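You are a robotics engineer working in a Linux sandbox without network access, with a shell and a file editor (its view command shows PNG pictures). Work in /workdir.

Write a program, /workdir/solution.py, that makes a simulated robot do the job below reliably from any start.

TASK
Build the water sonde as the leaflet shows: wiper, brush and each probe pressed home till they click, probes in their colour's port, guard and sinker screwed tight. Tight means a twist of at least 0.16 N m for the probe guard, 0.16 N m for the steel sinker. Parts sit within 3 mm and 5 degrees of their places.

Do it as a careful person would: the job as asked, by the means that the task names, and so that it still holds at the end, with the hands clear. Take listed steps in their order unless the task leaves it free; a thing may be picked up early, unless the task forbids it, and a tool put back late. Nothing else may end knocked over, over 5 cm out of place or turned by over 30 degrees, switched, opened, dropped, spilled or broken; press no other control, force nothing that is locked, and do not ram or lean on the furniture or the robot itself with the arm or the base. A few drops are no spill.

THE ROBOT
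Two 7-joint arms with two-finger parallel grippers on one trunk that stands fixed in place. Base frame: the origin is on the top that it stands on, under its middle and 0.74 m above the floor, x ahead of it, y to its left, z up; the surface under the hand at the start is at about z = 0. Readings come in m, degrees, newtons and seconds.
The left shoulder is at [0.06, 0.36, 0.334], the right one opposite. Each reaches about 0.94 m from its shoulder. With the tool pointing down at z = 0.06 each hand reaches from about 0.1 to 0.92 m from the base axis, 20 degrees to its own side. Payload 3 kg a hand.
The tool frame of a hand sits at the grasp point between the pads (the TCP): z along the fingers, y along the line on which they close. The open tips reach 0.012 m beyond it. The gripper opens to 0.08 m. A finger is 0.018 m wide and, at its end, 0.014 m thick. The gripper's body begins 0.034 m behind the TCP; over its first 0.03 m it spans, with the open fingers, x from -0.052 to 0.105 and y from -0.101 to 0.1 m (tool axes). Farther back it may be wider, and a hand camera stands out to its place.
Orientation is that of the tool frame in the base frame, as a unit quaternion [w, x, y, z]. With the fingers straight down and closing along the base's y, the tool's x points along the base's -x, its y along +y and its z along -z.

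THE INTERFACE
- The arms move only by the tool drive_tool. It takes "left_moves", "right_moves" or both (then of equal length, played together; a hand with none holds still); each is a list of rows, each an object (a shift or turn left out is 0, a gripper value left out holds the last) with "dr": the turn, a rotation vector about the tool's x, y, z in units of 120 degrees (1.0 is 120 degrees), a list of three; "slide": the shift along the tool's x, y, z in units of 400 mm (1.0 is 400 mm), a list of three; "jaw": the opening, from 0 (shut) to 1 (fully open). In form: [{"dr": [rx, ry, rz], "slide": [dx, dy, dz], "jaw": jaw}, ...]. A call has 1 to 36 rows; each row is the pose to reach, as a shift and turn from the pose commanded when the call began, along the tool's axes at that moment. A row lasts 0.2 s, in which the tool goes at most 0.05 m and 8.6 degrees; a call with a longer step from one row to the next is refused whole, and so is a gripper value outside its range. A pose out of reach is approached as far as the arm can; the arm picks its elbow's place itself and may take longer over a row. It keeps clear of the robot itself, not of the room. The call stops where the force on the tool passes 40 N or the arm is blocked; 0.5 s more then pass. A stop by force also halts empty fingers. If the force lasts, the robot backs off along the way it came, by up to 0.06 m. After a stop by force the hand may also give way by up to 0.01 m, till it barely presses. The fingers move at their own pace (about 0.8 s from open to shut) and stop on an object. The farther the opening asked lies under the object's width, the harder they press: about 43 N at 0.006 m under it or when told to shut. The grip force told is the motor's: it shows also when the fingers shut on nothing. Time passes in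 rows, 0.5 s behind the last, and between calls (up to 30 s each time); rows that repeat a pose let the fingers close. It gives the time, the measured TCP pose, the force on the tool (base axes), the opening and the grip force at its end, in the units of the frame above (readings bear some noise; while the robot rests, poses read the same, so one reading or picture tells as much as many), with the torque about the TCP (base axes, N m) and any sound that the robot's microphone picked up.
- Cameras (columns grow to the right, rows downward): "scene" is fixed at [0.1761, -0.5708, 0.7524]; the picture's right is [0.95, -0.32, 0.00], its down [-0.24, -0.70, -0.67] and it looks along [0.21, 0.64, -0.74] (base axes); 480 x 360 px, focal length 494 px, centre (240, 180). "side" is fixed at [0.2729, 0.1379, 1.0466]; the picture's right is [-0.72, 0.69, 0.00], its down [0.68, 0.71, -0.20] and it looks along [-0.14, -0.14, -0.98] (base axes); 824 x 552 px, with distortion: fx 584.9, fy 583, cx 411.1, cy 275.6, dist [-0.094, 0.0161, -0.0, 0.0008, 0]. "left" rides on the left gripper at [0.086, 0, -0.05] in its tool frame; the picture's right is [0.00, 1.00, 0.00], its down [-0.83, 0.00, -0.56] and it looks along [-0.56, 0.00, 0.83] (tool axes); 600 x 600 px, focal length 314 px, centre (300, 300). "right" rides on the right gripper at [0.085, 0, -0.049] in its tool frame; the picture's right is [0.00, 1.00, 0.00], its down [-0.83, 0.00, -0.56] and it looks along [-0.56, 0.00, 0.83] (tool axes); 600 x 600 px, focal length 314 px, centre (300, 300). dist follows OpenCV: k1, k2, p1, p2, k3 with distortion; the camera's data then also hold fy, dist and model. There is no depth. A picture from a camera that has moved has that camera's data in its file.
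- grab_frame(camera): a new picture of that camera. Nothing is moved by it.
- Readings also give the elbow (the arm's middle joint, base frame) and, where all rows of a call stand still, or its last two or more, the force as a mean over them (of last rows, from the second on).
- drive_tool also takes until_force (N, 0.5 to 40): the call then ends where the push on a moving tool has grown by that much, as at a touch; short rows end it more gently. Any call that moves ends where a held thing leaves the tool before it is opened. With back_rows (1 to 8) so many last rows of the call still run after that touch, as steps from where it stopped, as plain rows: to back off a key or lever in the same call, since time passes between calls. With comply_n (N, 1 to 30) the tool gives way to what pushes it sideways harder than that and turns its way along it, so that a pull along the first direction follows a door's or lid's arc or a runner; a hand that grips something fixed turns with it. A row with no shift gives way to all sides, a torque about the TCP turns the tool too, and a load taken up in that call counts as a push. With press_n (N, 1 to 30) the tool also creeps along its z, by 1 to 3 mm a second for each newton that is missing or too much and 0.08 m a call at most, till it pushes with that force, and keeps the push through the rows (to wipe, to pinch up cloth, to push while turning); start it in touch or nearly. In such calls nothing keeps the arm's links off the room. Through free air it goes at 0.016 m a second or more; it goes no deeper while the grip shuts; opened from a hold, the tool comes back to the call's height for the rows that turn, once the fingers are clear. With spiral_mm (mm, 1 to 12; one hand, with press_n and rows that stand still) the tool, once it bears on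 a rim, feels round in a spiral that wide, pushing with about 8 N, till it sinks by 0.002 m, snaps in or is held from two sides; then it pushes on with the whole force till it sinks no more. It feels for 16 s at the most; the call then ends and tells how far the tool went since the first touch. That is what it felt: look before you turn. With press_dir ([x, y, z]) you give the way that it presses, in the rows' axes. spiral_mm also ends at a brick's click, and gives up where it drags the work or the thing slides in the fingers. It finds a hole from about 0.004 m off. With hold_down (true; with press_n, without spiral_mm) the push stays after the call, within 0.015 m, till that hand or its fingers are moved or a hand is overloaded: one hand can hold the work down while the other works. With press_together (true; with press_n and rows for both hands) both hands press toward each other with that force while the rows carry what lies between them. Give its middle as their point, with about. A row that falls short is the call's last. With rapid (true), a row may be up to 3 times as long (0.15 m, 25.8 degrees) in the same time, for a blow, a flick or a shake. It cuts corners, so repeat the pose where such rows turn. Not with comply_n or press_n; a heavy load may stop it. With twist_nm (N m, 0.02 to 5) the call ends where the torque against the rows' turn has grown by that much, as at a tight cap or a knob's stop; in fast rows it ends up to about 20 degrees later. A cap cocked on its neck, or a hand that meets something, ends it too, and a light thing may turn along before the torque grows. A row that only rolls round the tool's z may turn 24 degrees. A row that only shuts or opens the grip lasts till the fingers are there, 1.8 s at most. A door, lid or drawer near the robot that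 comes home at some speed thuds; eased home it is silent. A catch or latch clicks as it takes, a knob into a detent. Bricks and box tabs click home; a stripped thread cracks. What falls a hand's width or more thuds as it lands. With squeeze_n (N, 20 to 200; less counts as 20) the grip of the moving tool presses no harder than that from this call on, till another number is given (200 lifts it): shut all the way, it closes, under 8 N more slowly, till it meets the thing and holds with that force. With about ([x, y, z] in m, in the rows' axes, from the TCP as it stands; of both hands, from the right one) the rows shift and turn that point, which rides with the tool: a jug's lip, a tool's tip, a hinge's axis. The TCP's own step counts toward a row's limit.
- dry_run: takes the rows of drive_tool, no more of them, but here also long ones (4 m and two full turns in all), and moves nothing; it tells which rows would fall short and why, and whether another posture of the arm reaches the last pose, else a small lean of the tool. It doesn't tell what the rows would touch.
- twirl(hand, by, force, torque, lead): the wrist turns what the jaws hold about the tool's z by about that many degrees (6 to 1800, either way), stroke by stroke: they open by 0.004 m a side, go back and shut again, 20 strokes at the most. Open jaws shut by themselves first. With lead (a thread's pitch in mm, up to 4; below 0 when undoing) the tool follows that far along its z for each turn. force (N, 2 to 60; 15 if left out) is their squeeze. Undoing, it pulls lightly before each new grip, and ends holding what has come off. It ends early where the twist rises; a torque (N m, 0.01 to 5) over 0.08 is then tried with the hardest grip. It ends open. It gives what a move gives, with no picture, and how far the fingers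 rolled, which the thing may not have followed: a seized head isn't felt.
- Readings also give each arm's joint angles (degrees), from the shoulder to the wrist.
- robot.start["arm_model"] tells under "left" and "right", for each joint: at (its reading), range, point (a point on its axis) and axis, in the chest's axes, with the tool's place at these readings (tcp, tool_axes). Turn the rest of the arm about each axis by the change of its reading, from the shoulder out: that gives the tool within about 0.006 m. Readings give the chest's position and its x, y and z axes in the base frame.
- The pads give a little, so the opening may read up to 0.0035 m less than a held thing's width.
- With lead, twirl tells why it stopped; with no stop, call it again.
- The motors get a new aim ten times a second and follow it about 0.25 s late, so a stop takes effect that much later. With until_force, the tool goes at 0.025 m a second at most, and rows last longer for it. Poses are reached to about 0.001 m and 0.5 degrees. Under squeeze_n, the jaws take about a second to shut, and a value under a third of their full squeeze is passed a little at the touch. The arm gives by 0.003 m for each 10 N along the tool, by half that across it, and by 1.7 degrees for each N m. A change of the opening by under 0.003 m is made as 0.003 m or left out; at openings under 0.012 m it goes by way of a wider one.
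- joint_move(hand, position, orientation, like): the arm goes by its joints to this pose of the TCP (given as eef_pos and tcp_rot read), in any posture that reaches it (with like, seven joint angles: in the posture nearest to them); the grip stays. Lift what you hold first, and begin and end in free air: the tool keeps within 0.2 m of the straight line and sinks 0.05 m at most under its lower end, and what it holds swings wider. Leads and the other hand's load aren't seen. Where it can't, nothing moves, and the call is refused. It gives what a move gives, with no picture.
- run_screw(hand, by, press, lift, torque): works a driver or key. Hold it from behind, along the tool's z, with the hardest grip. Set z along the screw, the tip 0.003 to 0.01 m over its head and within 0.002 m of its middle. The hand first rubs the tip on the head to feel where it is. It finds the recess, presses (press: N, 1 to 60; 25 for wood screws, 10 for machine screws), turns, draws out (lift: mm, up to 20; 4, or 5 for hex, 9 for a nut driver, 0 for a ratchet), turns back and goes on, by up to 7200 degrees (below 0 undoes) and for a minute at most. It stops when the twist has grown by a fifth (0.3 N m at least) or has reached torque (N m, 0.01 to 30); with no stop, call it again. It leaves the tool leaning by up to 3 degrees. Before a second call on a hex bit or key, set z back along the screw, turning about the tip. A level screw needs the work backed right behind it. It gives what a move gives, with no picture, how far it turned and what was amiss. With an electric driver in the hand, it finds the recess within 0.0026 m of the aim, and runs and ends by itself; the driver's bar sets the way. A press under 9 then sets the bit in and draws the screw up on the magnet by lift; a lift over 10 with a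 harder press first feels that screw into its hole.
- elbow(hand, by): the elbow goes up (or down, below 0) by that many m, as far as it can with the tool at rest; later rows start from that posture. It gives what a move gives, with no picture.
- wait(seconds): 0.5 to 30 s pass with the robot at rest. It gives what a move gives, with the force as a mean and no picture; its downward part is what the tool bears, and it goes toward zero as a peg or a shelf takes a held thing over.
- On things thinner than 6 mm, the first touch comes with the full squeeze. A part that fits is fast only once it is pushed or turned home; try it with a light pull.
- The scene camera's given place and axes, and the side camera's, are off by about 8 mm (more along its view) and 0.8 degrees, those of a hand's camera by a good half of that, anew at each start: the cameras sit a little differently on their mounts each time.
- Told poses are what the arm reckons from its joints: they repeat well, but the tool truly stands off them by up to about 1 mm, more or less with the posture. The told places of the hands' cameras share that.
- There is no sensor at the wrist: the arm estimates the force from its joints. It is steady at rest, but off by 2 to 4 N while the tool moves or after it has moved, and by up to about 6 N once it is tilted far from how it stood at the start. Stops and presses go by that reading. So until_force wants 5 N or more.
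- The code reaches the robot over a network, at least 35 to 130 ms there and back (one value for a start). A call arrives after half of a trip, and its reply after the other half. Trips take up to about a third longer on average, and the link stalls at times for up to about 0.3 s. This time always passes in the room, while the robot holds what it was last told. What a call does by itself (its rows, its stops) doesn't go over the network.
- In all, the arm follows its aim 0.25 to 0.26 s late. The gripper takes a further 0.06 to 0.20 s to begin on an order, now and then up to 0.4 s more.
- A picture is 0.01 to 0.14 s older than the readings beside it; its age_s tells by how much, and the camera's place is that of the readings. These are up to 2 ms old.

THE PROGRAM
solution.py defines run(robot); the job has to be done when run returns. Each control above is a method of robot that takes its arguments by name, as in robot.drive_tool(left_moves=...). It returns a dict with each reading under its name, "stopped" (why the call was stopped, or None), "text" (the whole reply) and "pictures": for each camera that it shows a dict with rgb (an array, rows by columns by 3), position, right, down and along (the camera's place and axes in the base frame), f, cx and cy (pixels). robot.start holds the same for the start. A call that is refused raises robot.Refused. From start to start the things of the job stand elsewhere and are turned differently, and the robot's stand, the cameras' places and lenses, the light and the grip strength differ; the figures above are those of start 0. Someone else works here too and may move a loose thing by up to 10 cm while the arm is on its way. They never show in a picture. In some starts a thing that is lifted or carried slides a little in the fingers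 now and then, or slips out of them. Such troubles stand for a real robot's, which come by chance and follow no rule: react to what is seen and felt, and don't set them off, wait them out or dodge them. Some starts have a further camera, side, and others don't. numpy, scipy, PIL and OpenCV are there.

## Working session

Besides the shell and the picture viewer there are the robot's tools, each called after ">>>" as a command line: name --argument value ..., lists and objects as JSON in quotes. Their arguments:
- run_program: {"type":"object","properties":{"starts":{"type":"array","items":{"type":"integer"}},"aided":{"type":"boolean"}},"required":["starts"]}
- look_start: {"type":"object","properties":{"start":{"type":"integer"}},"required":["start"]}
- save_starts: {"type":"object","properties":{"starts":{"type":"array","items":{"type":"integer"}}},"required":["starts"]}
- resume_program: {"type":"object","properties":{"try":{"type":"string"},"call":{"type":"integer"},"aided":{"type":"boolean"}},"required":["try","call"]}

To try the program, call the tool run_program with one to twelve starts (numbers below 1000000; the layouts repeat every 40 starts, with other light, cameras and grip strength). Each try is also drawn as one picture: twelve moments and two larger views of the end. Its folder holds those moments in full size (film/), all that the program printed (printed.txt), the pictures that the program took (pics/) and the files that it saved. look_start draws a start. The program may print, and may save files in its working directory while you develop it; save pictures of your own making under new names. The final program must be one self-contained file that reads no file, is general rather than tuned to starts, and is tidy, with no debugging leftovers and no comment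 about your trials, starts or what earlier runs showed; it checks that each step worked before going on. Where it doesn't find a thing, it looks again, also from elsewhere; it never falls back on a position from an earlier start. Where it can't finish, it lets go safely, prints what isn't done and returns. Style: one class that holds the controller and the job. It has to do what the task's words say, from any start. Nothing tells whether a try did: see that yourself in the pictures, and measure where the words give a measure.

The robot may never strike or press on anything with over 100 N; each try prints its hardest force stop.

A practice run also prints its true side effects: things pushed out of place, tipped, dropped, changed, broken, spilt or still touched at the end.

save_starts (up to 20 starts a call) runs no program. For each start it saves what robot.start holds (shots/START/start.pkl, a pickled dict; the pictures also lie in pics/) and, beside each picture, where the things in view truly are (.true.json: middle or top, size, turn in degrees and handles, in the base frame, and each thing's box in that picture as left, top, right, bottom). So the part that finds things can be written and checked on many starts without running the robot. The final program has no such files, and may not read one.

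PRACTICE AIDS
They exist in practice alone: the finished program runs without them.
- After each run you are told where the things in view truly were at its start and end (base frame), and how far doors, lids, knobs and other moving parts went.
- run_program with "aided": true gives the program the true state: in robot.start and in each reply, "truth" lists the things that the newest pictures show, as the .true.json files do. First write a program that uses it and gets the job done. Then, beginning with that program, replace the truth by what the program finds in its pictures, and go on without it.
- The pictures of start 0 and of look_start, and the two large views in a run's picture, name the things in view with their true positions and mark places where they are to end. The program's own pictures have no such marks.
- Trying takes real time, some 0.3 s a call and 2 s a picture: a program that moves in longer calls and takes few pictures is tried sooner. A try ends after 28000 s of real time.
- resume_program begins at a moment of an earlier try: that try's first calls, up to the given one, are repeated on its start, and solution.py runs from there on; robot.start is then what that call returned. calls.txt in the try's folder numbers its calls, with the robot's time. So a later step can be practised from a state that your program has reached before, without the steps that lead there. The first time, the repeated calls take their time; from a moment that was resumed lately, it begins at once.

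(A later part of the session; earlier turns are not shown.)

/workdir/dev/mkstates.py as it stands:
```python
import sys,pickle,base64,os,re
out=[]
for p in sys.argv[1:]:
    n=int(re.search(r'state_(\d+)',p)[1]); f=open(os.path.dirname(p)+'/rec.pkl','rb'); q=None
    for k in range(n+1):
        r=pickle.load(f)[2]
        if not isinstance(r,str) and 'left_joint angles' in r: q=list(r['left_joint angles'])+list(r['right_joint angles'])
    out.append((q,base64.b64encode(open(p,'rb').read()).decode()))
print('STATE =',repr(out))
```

```bash
cd /workdir; ls; wc -l src/*.py; cat mk.sh rs.sh; cat /tmp/s3.py; ls runs | tail -20
```

```text
dev
mk.sh
mont.py
pics
rs.sh
runs
shots
solution.py
src
start0
tab.py
  231 src/head.py
  648 src/job.py
  262 src/move.py
  348 src/see.py
 1489 total
#!/bin/bash
# mk.sh [dev [extra python line]]
cd /workdir
cat src/head.py src/move.py src/see.py src/job.py > solution.py
if [ "$1" = dev ]; then cat dev/harness.py >> solution.py; echo "$2" >> solution.py; fi
python -c "import solution" && wc -l solution.py; rm -rf __pycache__
#!/bin/bash
# rs.sh state.pkl... [script.py]
cd /workdir; ./mk.sh dev; python dev/mkstates.py $(printf "%s\n" "$@" | grep pkl$) >> solution.py; for a in "$@"; do [[ $a == *.py ]] && cat $a >> solution.py; done; true
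ERR={'wiper':(-5,0,0.002),'red probe':(5,0,0),'yellow probe':(-6,0,0.003),'green probe':(0,0.004,0),'blue probe':(-4,0.001,0.005),'purple probe':(7,0,0),'brush':(3,0.003,0)}
def SCRIPT(b):
    old=Dev.offer
    def spoiled(s):
        if s.held.name in ERR:
            a,x,z=ERR.pop(s.held.name); s.held.pose=s.held.pose@turn(Y,a)@shift(x,0,z)
        old(s)
    Dev.offer=spoiled
    for n in list(PARTS)[:7]: b.build_in(n)
038_start211
038_start212
039_start204
040_start211
041_start211
042_start211
043_start211
044_start215
044_start216
044_start217
044_start218
044_start219
044_start222
044_start224
044_start229
044_start233
044_start235
044_start237
044_start246
045_start215
```

```bash
cd /workdir; cat src/head.py src/move.py
```

```text
"""Builds the water sonde: wiper, five probes, brush, guard and sinker, in the leaflet's order.

The hand cameras find every thing by matching a model of it, and calibrate themselves on the
sonde's port rings. Each part is looked at again just before it is taken and while it is held,
is seated by touch, and is checked by its click, its height or its twist.
Poses are 4x4 matrices in the base frame; lengths are in metres and angles in degrees.
"""

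import itertools
from contextlib import suppress
from operator import itemgetter
from types import SimpleNamespace as Record

import cv2
import numpy as np
from numpy.linalg import inv, norm
from scipy.optimize import least_squares, linear_sum_assignment, minimize
from scipy.spatial.transform import Rotation, Slerp

X, Y, Z = range(3)
first = itemgetter(0)


def shift(x=0.0, y=0.0, z=0.0):
    pose = np.eye(4)
    pose[:3, 3] = x, y, z
    return pose


def turn(axis, degrees):
    """The rotation about X, Y or Z; an array of angles gives an array of rotations."""
    angle = np.radians(degrees)
    i, j = (axis + 1) % 3, (axis + 2) % 3
    pose = np.zeros(np.shape(angle) + (4, 4)) + np.eye(4)
    pose[..., i, i] = pose[..., j, j] = np.cos(angle)
    pose[..., j, i], pose[..., i, j] = np.sin(angle), -np.sin(angle)
    return pose


def motion(vector):
    """The pose made of a shift and a rotation vector in radians."""
    pose = shift(*vector[:3])
    pose[:3, :3] = cv2.Rodrigues(np.array(vector[3:], float))[0]
    return pose


def spin_of(pose):
    return Rotation.from_matrix(pose[:3, :3]).as_rotvec(degrees=True)


def place(pose, points):
    return np.asarray(points) @ pose[:3, :3].T + pose[:3, 3]


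def bearing(vector):
    return np.degrees(np.arctan2(vector[1], vector[0]))


def wrap(degrees, middle=0.0):
    return (degrees - middle + 180) % 360 - 180 + middle


def pointing(position, yaw, tilt=0.0):
    """A tool pose with the fingers down, tipped by tilt away from the hand's camera."""
    return shift(*position) @ turn(Z, yaw) @ turn(Y, 180 - tilt)


def apart(pose, other):
    """How far one pose is from another, as a length and an angle."""
    change = inv(pose) @ other
    return norm(change[:3, 3]), norm(spin_of(change))


def piece(bottom, top, radius, weight=0.0, half=None, at=(0, 0)):
    """An upright prism with rounded corners. Its weight tells how it looks: above 0 it shows
    the thing's cue, below 0 it does not, 0 leaves that open, and None is never drawn."""
    half = np.array(half or (radius, radius))
    angles = np.radians(np.arange(7.5, 360, 15))
    around = np.c_[np.cos(angles), np.sin(angles)]
    rim = np.sign(around) * (half - radius) + radius * around + at
    corners = np.vstack([np.c_[rim, np.full(len(rim), z)] for z in (bottom, top)])
    return Record(bottom=bottom, top=top, radius=radius, half=half, at=at, weight=weight, corners=corners)


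def box_skin(low, high, spacing=0.014):
    """Points spread over the faces of a box."""
    axes = map(np.linspace, low, high, (np.subtract(high, low) / spacing).astype(int) + 2)
    points = np.array(list(itertools.product(*axes)))
    return points[(np.isclose(points, low) | np.isclose(points, high)).any(axis=1)]


def finger_skin(outline):
    """Points spread over a stretch of a finger that has this outline in the tool's y and z."""
    edges = np.linspace(outline, np.roll(outline, 1, axis=0), 4, endpoint=False).reshape(-1, 2)
    return np.array([(x, y, z) for x in (-0.009, 0, 0.009) for y, z in edges])


def corners_of(pieces):
    return np.vstack([p.corners for p in pieces])


def resting(pieces, attitude):
    """The pose of a thing that lies on the top in this attitude, with its middle over the origin."""
    middle, corners = place(attitude, (0, 0, pieces[-1].top / 2)), place(attitude, corners_of(pieces))
    return shift(*-middle[:2], -corners[:, Z].min()) @ attitude


def slant(tool):
    """How far a tool is from pointing straight down."""
    return np.degrees(np.arccos(np.clip(-tool[Z, Z], -1, 1)))


# The robot. The left arm is the mirror image of the right one; each forearm bulges to one side at the wrist.
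SHOULDERS = {"left": np.array([0.06, 0.36, 0.334]), "right": np.array([0.06, -0.36, 0.334])}
MIRROR = {"left": np.array([-1, 1, -1, 1, -1, 1, -1]), "right": np.ones(7)}
UPPER_ARM, FOREARM, WRIST = np.array([[0.0825, 0, 0.316], [-0.0825, 0, 0.384], [-0.088, 0, 0.207]])
LIMITS = np.array([[-164, 164], [-99, 99], [-164, 164], [6, 174], [-164, 164], [-33, 179], [-209, 119]])
BULGE = {"left": -0.078, "right": 0.078}
PARKED = np.array([35, -40, -57, 115, -33, 88, 0])
STROKE = {"left": (95, -190), "right": (-190, 95)}
FULL_OPENING, HIGH = 0.08, 0.45
FINGER = [finger_skin([(0, 0.012), (0.015, 0.012), (0.015, -0.006), (0, -0.006)]),
          finger_skin([(0.008, -0.006), (0.016, -0.006), (0.027, -0.022), (0.013, -0.022)]),
          finger_skin([(0.013, -0.022), (0.027, -0.022), (0.027, -0.036), (0.006, -0.036), (0.006, -0.029)])]
PALM = box_skin((-1, -0.101, -0.11), (1, 0.101, -0.034), (0.5, 0.01, 0.01))
PALM[:, X] *= 0.011 - 0.2 * PALM[:, Z]
PALM = np.vstack([PALM, box_skin((-0.053, -0.018, -0.096), (-0.032, 0.018, -0.049)),
                  box_skin((0.075, -0.022, -0.095), (0.106, 0.022, -0.046)),
                  box_skin((0.035, -0.01, -0.105), (0.07, 0.01, -0.075)),
                  box_skin((-0.036, -0.088, -0.15), (0.036, 0.088, -0.11), 0.03),
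                  box_skin((-0.042, -0.042, -0.28), (0.042, 0.042, -0.15), 0.04)])
FIXTURES = [(shift(), [piece(0, 0.05, 0.048), piece(0.04, 0.1, 0.005, half=(0.07, 0.028)),
                       piece(0, 1.2, 0.01, half=(0.035, 0.025))])]
FIXTURES += [(shift(*shoulder[:2]), [piece(0, 0.42, 0.075), piece(0, 0.02, 0.02, half=(0.09, 0.095), at=(-0.06, 0))])
             for shoulder in SHOULDERS.values()]
BERTH = [piece(0, 0.42, 0.08), piece(0, 0.16, 0.095), piece(0, 0.04, 0.04, half=(0.11, 0.115), at=(-0.06, 0))]
KEEP_OUT = {hand: FIXTURES[:1] + [(shift(*shoulder[:2]), BERTH) for shoulder in SHOULDERS.values()]
            + [(shift(*SHOULDERS[idle][:2]) @ turn(Z, PARKED[0] * MIRROR[idle][0]),
                [piece(0, 0.5, 0.085, half=(0.085, 0.155))])]
            for hand, idle in itertools.permutations(SHOULDERS)}

# The job. A part's origin is the middle of its foot, and z is up once it is built in.
HUES = {"red": (2, 0.3), "yellow": (42, 0.25), "green": (133, 0.12), "blue": (224, 0.3), "purple": (272, 0.12),
        "orange": (18, 0.35)}
COLOURS = ("red", "yellow", "green", "blue", "purple")
PLATE, COLLAR, HEAD, PORT_CIRCLE, RACK_FOOT, RACK_TOP, THREAD_TURNS = 0.006, 0.035, 0.105, 0.029, 0.010, 0.022, 3
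RACK_CELLS = np.array([(x, y, RACK_FOOT) for x in (-0.05, 0, 0.05) for y in (-0.025, 0.025)])
UPRIGHT = np.eye(4)


def grip(height, width, spins=range(0, 360, 15), cost=0.0, aside=(0, 0), slack=0.016, rough=False, skew=0):
    """A place to hold a part, on its axis or aside of it, and the turns of the fingers that suit it.
    A rough grip only serves to move the part to a better place. With a skew, the fingers close at that angle
    to the square way, and so turn a lying part into line; with 90 they take it by its two ends."""
    return Record(point=np.array([*aside, height]), width=width, opening=min(width + slack, FULL_OPENING),
                  spins=spins, cost=cost, rough=rough, skew=skew)


def rod_grips(width, heights):
    """Rough grips, square and skewed, on a rod that lies close to other things."""
    return [grip(height, width, cost=2, rough=True) for height in heights] + [
        grip(height, width, (0, 180), 2 + abs(skew) / 15, slack=slack, rough=True, skew=skew)
        for height in heights for angle, slack in ((25, 0.02), (45, 0.035)) for skew in (angle, -angle)]


def part(cue, pieces, attitudes, grips, home, entry, lead=0.0, symmetry=0, stand=0.0):
    """attitudes: the ways it can lie, first on its side; home: height of its foot when built in; entry: how
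    far above that it meets its seat; lead: its thread's pitch; symmetry: 0 if it is round."""
    rests = [shift(z=stand)] + [resting(pieces, attitude) for attitude in attitudes]
    return Record(cue=cue, pieces=pieces, rests=rests, grips=grips, home=home, entry=entry,
                  lead=lead, symmetry=symmetry)


PARTS = {"wiper": part(
    "edges", [piece(0, 0.012, 0.004), piece(0.012, 0.074, 0.0075, 1), piece(0.074, 0.084, 0.003, 0.01)],
    [turn(Y, 90)], [grip(0.062, 0.015), grip(0.070, 0.015, cost=1)] + rod_grips(0.015, (0.026, 0.043, 0.06)),
    0.093, 0.012, stand=RACK_FOOT)}
PARTS.update({f"{colour} probe": part(
    colour, [piece(0, 0.012, 0.004, -1), piece(0.012, 0.020, 0.007, -1), piece(0.020, 0.064, 0.007, 1),
             piece(0.064, 0.071, 0.007, -1), piece(0.071, 0.074, 0.0055, -1)],
    [turn(Y, 90)], [grip(0.056, 0.014), grip(0.066, 0.014, cost=1)]
    + rod_grips(0.014, (0.024, 0.04, 0.058))
    + [grip(0.037, 0.074, (0, 180), 5 + 200 * abs(y), (0, y), rough=True, skew=skew)
       for y in (0, 0.006, -0.006, 0.009, -0.009) for skew in (90, -90)],
    0.093, 0.012, stand=RACK_FOOT)
    for colour in COLOURS})
RACKED = tuple(PARTS)
SLEEVES = {name: ((0.012, 0.0075), (0.074, 0.003)) if name == "wiper" else ((0.02, 0.007), (0.064, 0.007))
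           for name in RACKED}
PARTS["brush"] = part(
    "orange", [piece(0, 0.006, 0.001, -1, (0.011, 0.004), (x, 0)) for x in (-0.022, 0.022)]
    + [piece(0.006, 0.015, 0.001, 1, (0.034, 0.006)), piece(0.001, 0.0155, 0.007, 1)],
    [turn(X, 90), turn(X, 180)],
    [grip(0.0145, 0.014, (0, 180)), grip(0.0145, 0.068, (90, 270), 2), grip(0.008, 0.068, (90, 270), 2, rough=True)]
    + [grip(height, 0.013, (0, 180), 3 + abs(skew) / 20, (x, 0), 0.016 + abs(skew) / 1100, True, skew)
       for height in (0.0145, 0.006) for x in (-0.022, 0, 0.022) for skew in (0, 25, -25, 45, -45, 60, -60)],
    0.168, 0.009, symmetry=180)
BRISTLES = np.array([(side * x, 0, 0.002) for side in (1, -1) for x in (0.016, 0.021, 0.026)])
PARTS["guard"] = part(
    "dark", [piece(0, 0.020, 0.0425, 0.7), piece(0.020, 0.095, 0.0425, 0.25), piece(0.095, 0.101, 0.0425, 1),
             piece(0.101, 0.119, 0.016, 2), piece(0.119, 0.131, 0.004)],
    [turn(Y, 90), turn(Y, 143)],
    [grip(0.118, 0.0315)], 0.0955, 0.0095, lead=0.0015)
RIM_GRIPS = [grip(0.004, 0.004, (0, 180), 0, (0, y), 0.022, True) for y in (-0.04, 0.04)]
BAR = np.array([(0.04, y, z) for y in (-0.005, 0, 0.005) for z in np.linspace(0.025, 0.09, 12)])
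PARTS["sinker"] = part(
    "edges", [piece(0, 0.02, 0.021, 1), piece(0, 0, 0.021, 1), piece(0.02, 0.02, 0.021, 1),
              piece(0.022, 0.022, 0.019, 1)],
    [turn(Y, 90), turn(Y, 180)],
    [grip(0.016, 0.042), grip(0.022, 0.042, cost=1.5), grip(0.007, 0.042, rough=True)], 0.214, 0.0125, lead=0.00125)
DELIVERED = {"guard": 1, "brush": 0, "sinker": 0}

MODELS = dict(PARTS)
MODELS.update({f"{colour} ring": Record(
    cue=colour, pieces=[piece(0, 0.0001, 0.008, 1), piece(0.0001, 0.0002, 0.005, -1)],
    rests=[shift(z=HEAD)], symmetry=0) for colour in COLOURS})
MODELS["sonde"] = Record(pieces=[piece(0, PLATE, 0.001, half=(0.06, 0.07)), piece(PLATE, COLLAR, 0.05),
                                 piece(PLATE, COLLAR, 0.002, None, (0.012, 0.018), (0.057, -0.007)),
                                 piece(COLLAR, HEAD, 0.039)])
MODELS["rack"] = Record(pieces=[piece(0, RACK_TOP, 0.001, half=(0.075, 0.05))])
MODELS["leaflet"] = Record(
    cue="cream", pieces=[piece(0, 0.305, 0.001, 1, (0.002, 0.21))], rests=[turn(Y, 30)], symmetry=360)
MODELS["easel"] = Record(pieces=[piece(0, 0.05 * k, 0.001, None, (0.195 - 0.029 * k, 0.21)) for k in range(1, 6)])

SURVEY = {"left": (0.22, 0.0), "right": (-0.5, -0.26, -0.02)}
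CALIBRATION = ((0, 0.25, 0.0), (80, 0.17, 0.01), (0, 0.17, -0.02), (-85, 0.24, 0.03), (-170, 0.18, 0.0))
TAPS = [(0, 0)] + [(way * 0.001 * along, 0.0017 * across) for along, across in (
    (2, 0), (1, 1), (1, -1), (4, 0), (3, 1), (3, -1), (6, 0), (5, 1), (5, -1)) for way in (-1, 1)]
TILTS = [sign * tilt for tilt in (12, 25, 35, 45, 55, 67, 80, 92, 110, 130, 140, 152, 165) for sign in (1, -1)] + [0]
SKIM = 0.0015
HOVER, TWIST, ATTEMPTS, WORKSPACE, SEEN, EASY, WORST = 0.05, 0.3, 10, 0.48, 0.2, 9, 18


class SondeBuilder:
    """Drives one arm at a time, with the other one parked, and builds the sonde with it."""

    def __init__(self, robot):
        self.robot, self.reply = robot, robot.start
        self.troubles = (RuntimeError, robot.Refused)
        self.hand = self.held = None
        self.clicked, self.bumps, self.setbacks = False, 0, 0
        self.things, self.built, self.waiting, self.lost = {}, [], [], set()
        self.seats, self.ports, self.casts, self.failures, self.refused, self.cage_grips = {}, {}, {}, [], [], []
        self.rests = {name: [model.rests[DELIVERED.get(name, 0)]] for name, model in PARTS.items()}
        self.corrections = {hand: np.eye(4) for hand in SHOULDERS}
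        self.mounts = {hand: inv(self.tool(hand)) @ self.told_camera(robot.start["pictures"][hand])
                       for hand in SHOULDERS}

    def read(self, name, hand=None):
        return np.array(self.reply[f"{hand or self.hand}_{name}"])

    def tool(self, hand=None):
        pose = shift(*self.read("eef_pos", hand))
        pose[:3, :3] = Rotation.from_quat(np.roll(self.read("tcp_rot", hand), -1)).as_matrix()
        return pose

    # ---------------------------------------------------------------- the arm and its room

    @staticmethod
    def links(hand, joints):
        """The poses of the elbow, the wrist and the tool for one set of joint readings or many."""
        q = (joints * MIRROR[hand]).T
        elbow = shift(*SHOULDERS[hand]) @ turn(Z, q[0]) @ turn(Y, q[1]) @ turn(Z, q[2]) @ shift(*UPPER_ARM)
        wrist = elbow @ turn(Y, q[3]) @ shift(*FOREARM) @ turn(Z, q[4])
        return elbow, wrist, wrist @ turn(Y, q[5]) @ shift(*WRIST) @ turn(Z, q[6])

    @staticmethod
    def postures(hand, tool):
        """The joint readings that put the tool at this pose, for every few degrees of the last joint."""
        q7 = np.arange(*LIMITS[6], 3.0) * MIRROR[hand][6]
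        wrist = tool @ turn(Z, -q7) @ shift(*-WRIST)
        reach = np.einsum("nji,nj->in", wrist[:, :3, :3], wrist[:, :3, 3] - SHOULDERS[hand])
        upper, fore, found = norm(UPPER_ARM), norm(FOREARM), []
        with np.errstate(invalid="ignore"):
            bend = np.arccos((norm(reach, axis=0) ** 2 - upper ** 2 - fore ** 2) / (2 * upper * fore))
            q4 = np.degrees(bend) + bearing(UPPER_ARM[[Z, X]]) - bearing(FOREARM[[Z, X]])
            chord = (turn(Y, -q4)[:, :3, :3] @ UPPER_ARM + FOREARM).T
            swing = np.degrees(np.arccos(chord[Z] / np.hypot(reach[X], reach[Z])))
            for side, lean in itertools.product((1, -1), repeat=2):
                q6 = side * swing - bearing(reach[[Z, X]])
                q5 = bearing(chord) - bearing(np.einsum("nij,jn->in", turn(Y, q6)[:, :3, :3], reach))
                arm = wrist @ turn(Y, -q6) @ turn(Z, -q5) @ turn(Y, -q4)
                q2 = lean * np.degrees(np.arccos(arm[:, Z, Z]))
                q1, q3 = bearing(lean * arm[:, :2, Z].T), bearing((-lean * arm[:, Z, X], lean * arm[:, Z, Y]))
                found.append(np.column_stack([q1, q2, q3, q4, q5, q6, q7]))
            joints = wrap(np.vstack(found) * MIRROR[hand], LIMITS.mean(axis=1))
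            return joints[((joints > LIMITS[:, 0] + 3) & (joints < LIMITS[:, 1] - 3)).all(axis=1)]

    def strain(self, hand, joints):
        """How awkward postures are: near limits, twisted, with a low elbow, or near things or the other arm."""
        margins = np.minimum(joints - LIMITS[:, 0], LIMITS[:, 1] - joints)
        elbow, wrist, tool = self.links(hand, joints)
        humps = [wrist, wrist @ shift(y=BULGE[hand])] + [tool @ shift(z=-back) for back in (0.16, 0.25)]
        elbow, wrist, humps = elbow[:, :3, 3], wrist[:, :3, 3], np.vstack(humps)[:, :3, 3]
        gap = np.minimum(self.distance(humps), humps[:, Z]).reshape(4, -1).min(axis=0) - 0.052
        room = self.distance(np.linspace(elbow, wrist, 5).reshape(-1, 3), fixtures=KEEP_OUT[hand])
        room = np.minimum(room.reshape(5, -1).min(axis=0), wrist[:, Z])
        berth = norm(np.maximum(wrist - SHOULDERS[hand] * (1, -1, 1), (-1, -1, 0)), axis=1)
        return ((np.maximum(20 - margins, 0) ** 2).sum(axis=1) / 100 + (np.maximum(0.09 - room, 0) / 0.015) ** 2
                + (joints[:, 0] / 150) ** 2 + (joints[:, 2] / 70) ** 2 + (joints[:, 4] / 80) ** 4
                + (np.maximum(20 - joints[:, 5], 0) / 10) ** 2 + 3 * (0.66 - elbow[:, Z])
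                + (np.maximum(0.255 - berth, 0) / 0.02) ** 2 + (np.maximum(0.025 - gap, 0) / 0.005) ** 2)

    def posture(self, hand, tool):
        """The easiest way to hold the tool at this pose, as (strain, joint readings)."""
        joints = self.postures(hand, tool)
        if not len(joints):
            return np.inf, None
        strains = self.strain(hand, joints)
        return strains.min(), joints[strains.argmin()]

    def posture_near(self, tool, joints):
        found = self.postures(self.hand, tool)
        if not len(found):
            raise RuntimeError("a pose is out of reach")
        return found[norm(found - joints, axis=1).argmin()]

    @staticmethod
    def fingers(gap):
        return [(points + [0, gap / 2, 0]) * [1, side, 1] for points in FINGER for side in (1, -1)]

    def body(self, gap):
        """Points on the hand and on what it holds, in the tool's frame."""
        load = [place(inv(self.held.pose), corners_of(PARTS[self.held.name].pieces))] if self.held else []
        return np.vstack([PALM] + self.fingers(gap) + load)

    @staticmethod
    def distance_to(solids, points):
        """For each point, the distance to the nearest of the (pose, pieces); 0.2 at most."""
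        nearest = np.full(len(points), 0.2)
        for pose, pieces in solids:
            local = place(inv(pose), points)
            near = np.abs(local[:, :2]).max(axis=1) < 0.15 + max(p.half.max() for p in pieces)
            x, y, z = local[near].T
            for p in pieces:
                dx, dy = np.abs([x - p.at[X], y - p.at[Y]]) - p.half[:, None] + p.radius
                side = np.hypot(np.maximum(dx, 0), np.maximum(dy, 0)) - p.radius
                end = np.maximum(p.bottom - z, z - p.top)
                nearest[near] = np.minimum(nearest[near], np.hypot(np.maximum(side, 0), np.maximum(end, 0)))
        return nearest

    def distance(self, points, skip=(), fixtures=FIXTURES):
        things = [(pose, MODELS[name].pieces) for name, pose in self.things.items() if name not in skip]
        return self.distance_to(things + list(fixtures), points)

    # ---------------------------------------------------------------- moving

    def moves(self, changes, opening=None):
        """The working hand's rows for changes that are each a shift and a rotation vector in the tool's axes."""
        rows = [{"slide": [float(v) / 0.4 for v in row[:3]], "dr": [float(v) / 120 for v in row[3:]]}
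                for row in changes]
        if opening is not None:
            rows[0]["jaw"] = float(min(opening / FULL_OPENING, 1))
        return {f"{self.hand}_moves": rows}

    def drive(self, changes, opening=None, **options):
        """Plays rows and returns why the robot stopped, if it did."""
        self.reply = self.robot.drive_tool(**self.moves(changes, opening), **options)
        self.clicked |= any(sound in str(self.reply.get("heard")) for sound in ("snap", "click"))
        if self.held and opening is None and not self.holds(self.held.grip):
            raise RuntimeError("it slipped out of the fingers")
        return self.reply["stopped"]

    def holds(self, hold):
        gap = self.read("finger_gap")
        return gap > 0.001 and abs(gap - hold.width) < 0.0045

    def set_jaws(self, opening):
        self.drive(np.zeros((1, 6)), opening)

    def change_to(self, pose):
        change = inv(self.tool()) @ pose
        return np.r_[change[:3, 3], spin_of(change)]

    def follow(self, *legs, opening=None):
        """Moves through free air along lists of poses, with a short rest at the end of each."""
        path, last = [], self.tool()
        for leg in legs:
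            poses = np.array([last, *leg])
            steps = [max(np.divide(apart(a, b), (0.044, 7.5))) + 1e-6 for a, b in zip(poses, poses[1:])]
            marks = np.r_[0, np.cumsum(steps)]
            stops = np.linspace(0, marks[-1], int(marks[-1]) + 2)[1:]
            rows = np.tile(np.eye(4), (len(stops), 1, 1))
            rows[:, :3, :3] = Slerp(marks, Rotation.from_matrix(poses[:, :3, :3]))(stops).as_matrix()
            rows[:, :3, 3] = np.column_stack([np.interp(stops, marks, poses[:, axis, 3]) for axis in range(3)])
            path += [*rows] + [poses[-1]] * int(len(rows) > 1 and leg is not legs[-1])
            last = poses[-1]
        for start in range(0, len(path), 22):
            changes = [self.change_to(pose) for pose in path[start:start + 22]]
            if norm(changes[0][:3]) > 0.0495 or norm(changes[0][3:]) > 8.5:
                return False
            stopped = self.drive(changes, opening)
            if stopped:
                self.bumps += 1
                raise RuntimeError(stopped)
        return max(np.divide(apart(self.tool(), last), (0.004, 2))) < 1

    def rise(self, height):
        if self.tool()[Z, 3] < height - 0.005:
            self.follow([shift(z=height - self.tool()[Z, 3]) @ self.tool()])

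    def perch(self, tool):
        """The pose nearest to this one that is high above everything and well clear of the robot."""
        shoulder, wrist = SHOULDERS[self.hand][:2], place(tool, (0, 0, -0.15))[:2]
        span = norm(wrist - shoulder)
        x, y = shoulder + (wrist - shoulder) * np.clip(span, 0.36, 0.48) / span
        return shift(max(x, 0.25) - wrist[X], y - wrist[Y], HIGH - tool[Z, 3]) @ tool

    def swing(self, joints):
        """Moves by the joints, high above everything."""
        self.follow([shift(z=max(HIGH - 0.08 - self.tool()[Z, 3], 0)) @ self.tool(), self.perch(self.tool())])
        tool = self.links(self.hand, joints)[2]
        rotation = np.roll(Rotation.from_matrix(tool[:3, :3]).as_quat(), 1)
        self.reply = self.robot.joint_move(hand=self.hand, position=tool[:3, 3].tolist(),
                                           orientation=rotation.tolist(), like=np.float64(joints).tolist())

    def relax(self):
        """Brings the elbow back up when it has drifted into an awkward posture."""
        now = self.read("joint angles")
        strain, joints = self.posture(self.hand, self.tool())
        if self.strain(self.hand, now[None])[0] > strain + 0.8:
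            rise = np.diff(self.links(self.hand, np.array([now, joints]))[0][:, Z, 3])[0]
            if rise > 0.005:
                self.reply = self.robot.elbow(hand=self.hand, by=float(rise))

    def use(self, hand):
        """Makes this the working hand and parks the other one."""
        if hand != self.hand:
            self.hand = next(other for other in SHOULDERS if other != hand)
            self.swing(PARKED)
            self.hand = hand

    def route(self, target, joints):
        """Up, across as the joints would go but high enough to clear everything, and down."""
        across = self.links(self.hand, np.linspace(self.read("joint angles"), joints, 24))[2]
        across[0], across[-1] = self.tool(), target
        body = self.body(max(self.read("finger_gap"), 0.03))
        for height in np.arange(across[:, Z, 3].min(), 0.7, 0.02):
            across[:, Z, 3] = np.maximum(across[:, Z, 3], height)
            points = np.vstack([place(pose, body) for pose in across])
            if min(points[:, Z].min() - 0.02, self.distance(points, fixtures=()).min()) > 0.016:
                break
        return across[:1], across[1:], [target]

    def can_follow(self, poses):
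        changes = np.array([self.change_to(pose) for pose in poses])
        for last, spin in zip(changes[:, 3:], changes[1:, 3:]):
            if norm(spin - last) > 180:
                spin -= 360 * spin / norm(spin)
        return "fall short" not in self.robot.dry_run(**self.moves(changes))["text"]

    def travel(self, target, opening=None, depth=0.0):
        """Goes over everything to the target, in a posture from which the tool can sink by depth."""
        lowest = shift(z=-depth) @ target
        joints = self.posture(self.hand, lowest)[1]
        if joints is not None:
            self.relax()
            twisted = np.abs(joints - self.read("joint angles"))[[2, 4]].max() > 50
            for by_joints in (twisted, not twisted):
                with suppress(self.robot.Refused):
                    if by_joints:
                        self.swing(self.posture_near(self.perch(target), joints))
                    legs = self.route(target, self.posture_near(target, joints))
                    if self.can_follow([*np.vstack(legs), lowest]) and self.follow(*legs, opening=opening):
                        return
        self.failures.append((self.hand, lowest))
        raise RuntimeError("a pose is out of reach")

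    def reach(self, target, force=7):
        """Moves slowly straight to the target or until something is touched, and tells whether it was."""
        change = self.change_to(target)
        count = min(int(max(norm(change[:3]) / 0.004, norm(change[3:]) / 4)) + 1, 36)
        touched = self.drive(np.linspace(0, change, count + 1)[1:], until_force=force)
        if "out of reach" in self.reply["text"]:
            raise RuntimeError("a pose is out of reach")
        return bool(touched)

    def lower(self, depth, force=7):
        return self.reach(shift(z=-depth) @ self.tool(), force)

    def press(self, force, rows, **options):
        """Pushes down with this force. The arm gives outward under a load, so it aims a little inward."""
        inward = (SHOULDERS[self.hand] - self.tool()[:3, 3])[:2]
        way = np.r_[0.13 * inward / norm(inward), -1] @ self.tool()[:3, :3]
        self.drive(np.zeros((rows, 6)), press_n=force, press_dir=(way / norm(way)).tolist(), **options)

    def roll(self, degrees, step=23.0, lead=0.0, **options):
        """Turns the tool about its z, following a thread's lead, and returns how far it went."""
        count = min(int(abs(degrees) / step) + 1, 36)
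        degrees = np.clip(degrees, -step * count, step * count)
        before = self.tool()
        stopped = self.drive(np.linspace(0, [0, 0, lead * degrees / 360, 0, 0, degrees], count + 1)[1:], **options)
        return wrap(bearing((inv(before) @ self.tool())[:2, X]), degrees / 2), stopped
```

```bash
cd /workdir; cat src/see.py
```

```text
    # ---------------------------------------------------------------- seeing

    def look(self):
        """Takes a picture with the working hand's camera."""
        picture = self.robot.grab_frame(camera=self.hand)["pictures"][self.hand]
        return self.make_view(picture, self.hand, self.read("finger_gap"))

    @staticmethod
    def told_camera(picture):
        pose = shift(*picture["position"])
        axes = np.column_stack([picture["right"], picture["down"], picture["along"]])
        pose[:3, :3] = Rotation.from_matrix(axes).as_matrix()
        return pose

    def make_view(self, picture, hand, gap):
        """A picture without colour cast, with the fingers masked and the table's brightness mapped."""
        told = self.told_camera(picture)
        view = Record(hand=hand, told=told, tool=told @ inv(self.mounts[hand]), f=picture["f"],
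                      centre=np.array([picture["cx"], picture["cy"]]) - 0.5, cues={})
        rgb = cv2.GaussianBlur(picture["rgb"].astype(np.float32), (0, 0), 0.7) + 2
        hidden = np.zeros(rgb.shape[:2], np.uint8)
        palm = np.array([(x, y, -0.0325) for x in (-0.032, 0.032) for y in (-0.101, 0.101)])
        for points in self.fingers(gap) + [palm]:
            outline = self.project(view, place(view.tool, points))
            cv2.fillConvexPoly(hidden, cv2.convexHull(outline.round().astype(np.int32)), 1)
        margin = 5 if hand in self.seats else 25
        view.clear = cv2.dilate(hidden, np.ones((margin, margin), np.uint8)) == 0

        grey = rgb.mean(axis=2)
        plain = view.clear & (np.abs(grey - cv2.blur(grey, (9, 9))) < 0.04 * grey)
        plain &= (grey > 0.6 * np.median(grey[plain])) & (rgb.max(axis=2) < 250)
        cast = self.casts.setdefault(hand, np.median(rgb[plain] / grey[plain, None], axis=0))
        view.rgb = rgb / cast
        view.grey = view.rgb.mean(axis=2)
        share = plain.astype(np.float32)
        view.light = ((cv2.blur(share * view.grey, (151, 151)) + 0.02 * np.median(view.grey[plain]))
                      / (cv2.blur(share, (151, 151)) + 0.02))
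        return view

    def camera(self, view):
        return view.told @ self.corrections[view.hand]

    def project(self, view, points):
        local = place(inv(self.camera(view)), points)
        return local[..., :2] / np.maximum(local[..., 2:], 0.005) * view.f + view.centre

    @staticmethod
    def sample(image, pixels):
        return cv2.remap(image, pixels.astype(np.float32), None, cv2.INTER_LINEAR)

    @staticmethod
    def cue(view, name):
        """Where the view shows a colour: 1 for yes, -1 for no and 0 behind the fingers.
        The cue 'edges' is the gradient of the log brightness instead."""
        if name not in view.cues:
            red, green, blue = cv2.split(view.rgb)
            if name == "edges":
                level = cv2.GaussianBlur(np.log(view.grey + 0.1 * view.light), (0, 0), 0.8)
                view.cues[name] = np.dstack(np.gradient(level)[::-1]) * view.clear[..., None]
                return view.cues[name]
            if name == "dark":
                value = (0.45 - view.grey / view.light) / 0.12
            elif name == "cream":
                warmth = cv2.blur((red - blue) / (red + blue), (3, 3))
                value = np.minimum((warmth - 0.022) / 0.012, (view.grey / view.light - 0.6) / 0.1)
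                value = cv2.morphologyEx(value, cv2.MORPH_CLOSE, np.ones((5, 5), np.uint8))
            else:
                hue, saturation = HUES[name]
                chroma = (red - (green + blue) / 2 + 0.866j * (green - blue)) * np.exp(-1j * np.radians(hue))
                strength = (chroma.real - 2 * np.abs(chroma.imag)).astype(np.float32)
                peak = cv2.dilate(strength, np.ones((5, 5), np.uint8))
                value = 4 * strength / np.maximum(peak, saturation * view.grey + 0.06 * view.light) - 2
            view.cues[name] = (np.clip(value, -1, 1) * view.clear).astype(np.float32)
        return view.cues[name]

    def outlines(self, view, model, pose, above=-1.0):
        """The pieces of a model that reach above a height, as (weight, polygon in the picture), from far to near.
        A flat piece is a face, which shows from its own end only."""
        height = place(inv(pose), self.camera(view)[:3, 3])[Z]
        drawn = [p for p in model.pieces
                 if p.weight is not None and (p.top > p.bottom or (height > p.top) == (p.top > 0))]
        drawn.sort(key=lambda p: -abs(height - (p.bottom + p.top) / 2))
        corners = place(pose, np.reshape([p.corners for p in drawn], (len(drawn), 48, 3)))
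        return [(p.weight, cv2.convexHull(pixels)[:, 0]) for p, pixels, top in
                zip(drawn, self.project(view, corners).astype(np.float32), corners[..., Z].max(axis=1)) if top > above]

    def edge_fit(self, view, outline):
        """How well the view's edges run along an outline, from -1 to 1."""
        loop = np.vstack([outline, outline[:1]])
        along = np.r_[0, np.cumsum(norm(np.diff(loop, axis=0), axis=1))]
        stops = np.linspace(0, along[-1], 48, endpoint=False)
        points = np.column_stack([np.interp(stops, along, side) for side in loop.T])
        tangent = np.roll(points, -1, axis=0) - np.roll(points, 1, axis=0)
        tangent /= norm(tangent, axis=1, keepdims=True) + 1e-9
        slope = self.sample(self.cue(view, "edges"), points[None])[0]
        across = np.abs(slope[:, 0] * tangent[:, 1] - slope[:, 1] * tangent[:, 0])
        lengthwise = np.abs((slope * tangent).sum(axis=1))
        return np.mean((across - lengthwise) / (across + lengthwise + 0.03))

    def edge_matcher(self, view, model):
        """A function that rates how well the view's edges run along the model's outline at a pose."""
        return lambda pose: np.mean([self.edge_fit(view, outline)
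                                     for weight, outline in self.outlines(view, model, pose) if weight > 0])

    @staticmethod
    def cue_of(name, pose):
        """What a thing is known by. The wiper stands in the dark rack, but may lie on the light top."""
        return "dark" if name == "wiper" and pose[Z, Z] < 0.9 else MODELS[name].cue

    def area_matcher(self, view, name, pose, reach):
        """A function that rates how well the model covers its colour at poses within reach of this one.
        A dark thing is also rated by the sharpness of its silhouette, which its shadow lacks."""
        model, eye, middle = MODELS[name], self.camera(view)[:3, 3], self.middle(name, pose)
        pixels = np.vstack([outline for _, outline in self.outlines(view, model, pose)]).clip(-100, 700)
        band = 2 + 0.08 * np.ptp(pixels, axis=0).min()
        border = band + reach * view.f / norm(middle - eye)
        corner = pixels.min(axis=0) - border
        extent = pixels.max(axis=0) + border - corner
        scale = min(4, 220 / extent.max())
        size = tuple(int(side) + 1 for side in extent * scale)

        def polygon(outline):
            return np.round((outline - corner) * scale * 16).astype(np.int32)

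        def cut_out(cue):
            window = cv2.warpAffine(self.cue(view, cue), np.c_[scale * np.eye(2), -scale * corner], size)
            for other, where in self.things.items():
                if other != name and norm((self.middle(other) - eye)[:2]) < norm((middle - eye)[:2]):
                    for _, outline in self.outlines(view, MODELS[other], where, middle[Z] + 0.002):
                        cv2.fillConvexPoly(window, polygon(outline), 0, shift=4)
            return window

        colour, outflow = cut_out(self.cue_of(name, pose)), None
        shown = np.maximum(colour, 0)
        if self.cue_of(name, pose) == "dark":
            slopes = cut_out("edges")
            slopes /= norm(slopes, axis=2, keepdims=True) + 0.06
            outflow = np.gradient(slopes[..., 0], axis=1) + np.gradient(slopes[..., 1], axis=0)

        def match(trial):
            canvas = np.zeros(colour.shape, np.float32)
            polygons = [(weight, polygon(outline)) for weight, outline in self.outlines(view, model, trial)]
            cv2.polylines(canvas, [points for _, points in polygons], True, -1, int(2 * band * scale) + 1, shift=4)
            for weight, points in polygons:
                cv2.fillConvexPoly(canvas, points, weight, shift=4)
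            inside, outside = np.maximum(canvas, 0), np.maximum(-canvas, 0)
            inside, outside = inside / (inside.sum() + 1), outside / (outside.sum() + 1)
            area = min(np.vdot(inside - outside, colour) / 2, 4 * np.vdot(inside, shown))
            if outflow is None:
                return area
            girth = cv2.arcLength(cv2.convexHull(np.vstack([points for _, points in polygons])), True) / 16
            return 0.3 * area + 0.7 * outflow[canvas >= 0.1].sum() / girth

        return match

    def rater(self, name, pose, views, reach):
        """A function that rates from 0 to 1 how well poses near this one fit the views that show it."""
        model, matchers, shown = MODELS[name], [], 0
        corners = place(pose, [p.corners for p in model.pieces if p.weight and p.weight > 0])
        for view in views:
            share = self.sample(view.clear.astype(np.float32), self.project(view, corners)).mean()
            if share > 0.1:
                shown += share
                matchers.append(self.edge_matcher(view, model) if self.cue_of(name, pose) == "edges"
                                else self.area_matcher(view, name, pose, reach))
        return lambda trial: sum(match(trial) for match in matchers) / max(shown, min(len(views), 1.5))

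    def middle(self, name, pose=None):
        return place(self.things[name] if pose is None else pose, (0, 0, MODELS[name].pieces[-1].top / 2))

    def rate(self, name, pose, views):
        return self.rater(name, pose, views, 0)(pose)

    def fit(self, name, pose, views, reach, pivot=None, freedoms=None, stiffness=0.0):
        """Refines a pose against the views and returns (rating, pose). The pose moves by the listed
        freedoms (three shifts, three turns) of the pivot frame; by default it slides on the table."""
        model = MODELS[name]
        corners = corners_of(model.pieces)
        if pivot is None:
            pivot = shift(*place(pose, corners).mean(axis=0))
            freedoms = [0, 1] if abs(pose[Z, Z]) > 0.99 and not model.symmetry else [0, 1, 5]
        units = np.where(np.array(freedoms) < 3, 1, 2 / np.ptp(corners, axis=0).max())
        rate, local = self.rater(name, pose, views, 2 * reach), inv(pivot) @ pose

        def moved(values):
            vector = np.zeros(6)
            vector[freedoms] = values * units
            return pivot @ motion(vector) @ local

        def loss(values):
            return stiffness * (values @ values) - rate(moved(values))

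        count = len(freedoms)
        steps = np.linspace(-reach, reach, 9 if model.cue == "edges" else 3)
        values = min((np.r_[a, b, np.zeros(count - 2)] for a in steps for b in steps), key=loss)
        for size in (steps[1] - steps[0]) * np.array([0.5, 0.15]):
            simplex = values + np.vstack([np.zeros(count), size * np.eye(count)])
            result = minimize(loss, values, method="Nelder-Mead", options=dict(
                initial_simplex=simplex, xatol=size / 20, fatol=1, maxfev=50 * count))
            values = result.x
        return -result.fun, moved(values)

    @staticmethod
    def grid(centre, radius, step, height):
        offsets = np.arange(-radius, radius + step / 2, step)
        x, y = np.meshgrid(centre[X] + offsets, centre[Y] + offsets)
        return np.dstack([x, y, np.full_like(x, height)])

    @staticmethod
    def peaks(evidence, points, spacing, count):
        """The grid points of the highest local maxima."""
        kernel = np.ones((2 * int(spacing) + 3,) * 2, np.uint8)
        tops = (evidence >= cv2.dilate(evidence, kernel)) & (evidence > np.median(evidence) + 1e-3)
        return points[tops][np.argsort(-evidence[tops])[:count]]

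    def roundness(self, view, points, radius):
        """How well the view shows a circle round each point of a level grid; the radius is in grid steps."""
        level = self.sample(np.log(view.grey + 0.1 * view.light), self.project(view, points))
        slope, total = np.nan_to_num(np.dstack(np.gradient(level)[::-1])), 0
        for angle in np.radians(np.arange(0, 360, 20)):
            ray = np.array([np.cos(angle), np.sin(angle)], np.float32)
            across, lengthwise = np.abs(slope @ ray), np.abs(slope @ (ray[::-1] * np.float32([-1, 1])))
            total += cv2.warpAffine((across - lengthwise) / (across + lengthwise + 0.03),
                                    np.c_[np.eye(2), -ray * radius], level.shape)
        return total

    def seeds(self, name, rest, views, centre, radius):
        """The centre, and places near it where the views agree that such a thing might lie."""
        cue, pieces = self.cue_of(name, rest), [p for p in MODELS[name].pieces if p.weight and p.weight > 0]
        corners = place(rest, corners_of(pieces))
        size, circular = np.sort(np.ptp(corners, axis=0))[1], cue == "edges" and abs(rest[Z, Z]) > 0.9
        step, height = (0.0015, corners[:, Z].max()) if circular else (max(0.002, size / 20), corners[:, Z].mean())
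        points = self.grid(centre, radius, step, height)
        if corners[:, Z].max() < 0.02:
            points[..., Z] += self.ground(points.reshape(-1, 3)).reshape(points.shape[:2])
        if circular:
            face = pieces[-1 if rest[Z, Z] > 0 else 0]
            evidence = sum(self.roundness(view, points, face.radius / step) for view in views)
        else:
            maps = [self.cue(view, cue) for view in views]
            if cue == "edges":
                maps = [np.tanh(20 * norm(slopes, axis=2)) for slopes in maps]
            evidence = np.mean([np.maximum(self.sample(image, self.project(view, points)), 0)
                                for view, image in zip(views, maps)], axis=0) ** 2
        evidence[norm(points[..., :2] - centre[:2], axis=2) > radius] = 0
        evidence[evidence > 0] *= self.is_free(name, points[evidence > 0])
        if not circular:
            evidence = cv2.GaussianBlur(evidence, (0, 0), size / step / 3)
        seeds = [*self.peaks(evidence, points, size / step / 2, 6), points[len(points) // 2, len(points) // 2]]
        return [shift(*seed - (0, 0, height)) for seed in seeds]

    def ground(self, points):
        """The height of the top, the rack or the sonde under each point."""
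        return np.max([level * (self.distance(points * (1, 1, 0) + (0, 0, level - 0.001), PARTS, ()) <= 0)
                       for level in (PLATE, RACK_TOP, COLLAR, HEAD)], axis=0)

    def is_free(self, name, points):
        """Which points are where a thing of this name can be: not inside another, and among the robot's
        grey parts only if it has a colour."""
        behind = -0.1 if MODELS[name].cue in HUES else 0.03
        return (self.distance(points, (name, "rack")) > 0) & (points[:, X] > behind) | name.endswith("ring")

    def plausible(self, name, pose):
        """From 1 for a pose in the open down to 0 for one that is sunk into the top or other things."""
        corners = place(pose, corners_of(MODELS[name].pieces))
        core = 0.8 * corners + 0.2 * corners.mean(axis=0)
        return np.mean(self.is_free(name, core) & (core[:, Z] > -0.001)) ** 4

    def ends(self, name, pose, views):
        """For a lying thing, the best place along its axis as it is, and the best one end for end."""
        length = MODELS[name].pieces[-1].top
        rate = self.rater(name, pose, views, length / 2)
        return [max((pose @ shift(z=along) @ way for along in np.linspace(-0.35, 0.35, 29) * length), key=rate)
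                for way in (UPRIGHT, shift(z=length) @ turn(X, 180))]

    def find(self, name, views, centre, radius, rests=None):
        """The best (rating, pose) for a thing that rests within radius of the centre."""
        model, found = MODELS[name], [(0.0, None)]
        size = np.sort(np.ptp(corners_of(model.pieces), axis=0))
        reach = min(size[1] / 3, 0.012)
        for rest in rests or model.rests:
            yaws = range(0, model.symmetry if abs(rest[Z, Z]) > 0.99 else 360, 20) or [0]
            count = 3 if size[1] > 0.05 else 7 if self.cue_of(name, rest) == "edges" and len(yaws) > 1 else 1
            steps = (np.arange(count) - count // 2) * size[1] / (2 * count - 1)
            guesses = []
            for seed in self.seeds(name, rest, views, np.asarray(centre), radius):
                rate = self.rater(name, seed @ rest, views, size[2] / 2)
                for yaw in yaws:
                    poses = [shift(x, y) @ seed @ turn(Z, yaw) @ rest for x in steps for y in steps]
                    guesses.append(max(((rate(pose), pose) for pose in poses), key=first))
            fits = [self.fit(name, guess, views, reach) for _, guess in sorted(guesses, key=first)[-5:]]
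            if fits and abs(rest[Z, Z]) < 0.9:
                ends = self.ends(name, max(fits, key=first)[1], views)
                fits += [self.fit(name, guess, views, reach / 3) for guess in ends]
            found += [(rating * self.plausible(name, pose), pose) for rating, pose in fits]
        return max(found, key=first)

    def marks(self, name, pose, views):
        """How well the views show what tells a part's ends apart: bristles, a hole, or its small pieces."""
        if name == "brush":
            return 0.15 * np.mean([self.sample(np.maximum(self.cue(view, "dark"), self.cue(view, "orange").clip(max=0)),
                                               self.project(view, place(pose, [BRISTLES]))) for view in views])
        if name == "sinker":
            hole = place(pose, self.grid((0, 0), 0.004, 0.002, 0))
            return 0.3 * sum(self.sample(self.cue(view, "dark"), self.project(view, hole)).max() for view in views
                             if place(inv(pose), self.camera(view)[:3, 3])[Z] < -0.05) / len(views)
        return np.mean([self.edge_fit(view, outline) for view in views
                        for weight, outline in self.outlines(view, PARTS[name], pose) if weight < 0.1])

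    def rod_ends(self, name, view, pose):
        """For the two ends of a held rod's sleeve: the height, and how far along the pose's x it shows, or None."""
        image = -1.7 * np.log(view.grey / view.light + 0.05) if name == "wiper" else self.cue(view, PARTS[name].cue)
        shifts, steps = np.arange(-0.014, 0.014, 0.00025), np.linspace(-0.002, 0.002, 8)
        front = np.sign(place(inv(pose), self.camera(view)[:3, 3])[X])
        for inward, (height, radius) in zip((1, -1), SLEEVES[name]):
            points = np.stack(np.broadcast_arrays(shifts[:, None] + front * radius, 0, height + steps), axis=-1)
            contrast = self.sample(image, self.project(view, place(pose, points))) @ np.sign(inward * steps) / 8
            yield height, shifts[contrast.argmax()] if contrast.max() > 0.6 else None

    def cage_roll(self, pose, views):
        """The angle about the guard's axis at which its first bar lies: there the six bars look darkest."""
        bars = np.array([place(frame, BAR) for frame in pose @ turn(Z, np.arange(360))])
        brightness = sum(self.sample(view.grey / view.light, self.project(view, bars)).mean(axis=1) for view in views)
        return brightness.reshape(6, 60).sum(axis=0).argmin()

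    def find_fallen(self, name, views, guess):
        """The best (rating, pose) for a part near a guessed pose that may lie or lean in any way.
        An end that its seat has refused before is less likely to be its foot."""
        model = PARTS[name]
        half = shift(z=model.pieces[-1].top / 2)

        def refit(pose, reach):
            rating, pose = self.fit(name, pose, views, reach, pose @ half, list(range(6 if model.symmetry else 5)))
            corners = place(pose, corners_of(model.pieces))
            supported = min(corners[:, Z].min(), self.distance(corners, (name,)).min()) < 0.006
            return rating * self.plausible(name, pose) * supported, pose

        rested = [self.find(name, views, self.middle(name, guess), 0.04, [rest]) for rest in model.rests]
        rested = [fit for fit in rested + [self.fit(name, guess, views, 0.005)] if fit[0] > 0]
        if not rested:
            return 0.0, None
        best = max((refit(pose, 0.01) for _, pose in rested), key=first)[1]
        leaning = [refit(pose, 0.003) for pose in self.ends(name, best, views)]
        fits = [(rating + 0.04, pose) for rating, pose in rested] + leaning
        scores = [rating + self.marks(name, pose, views) - 0.12 * sum(axis @ pose[:3, Z] > 0.7 for axis in self.refused)
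                  for rating, pose in fits]
        return fits[np.argmax(scores)]
```

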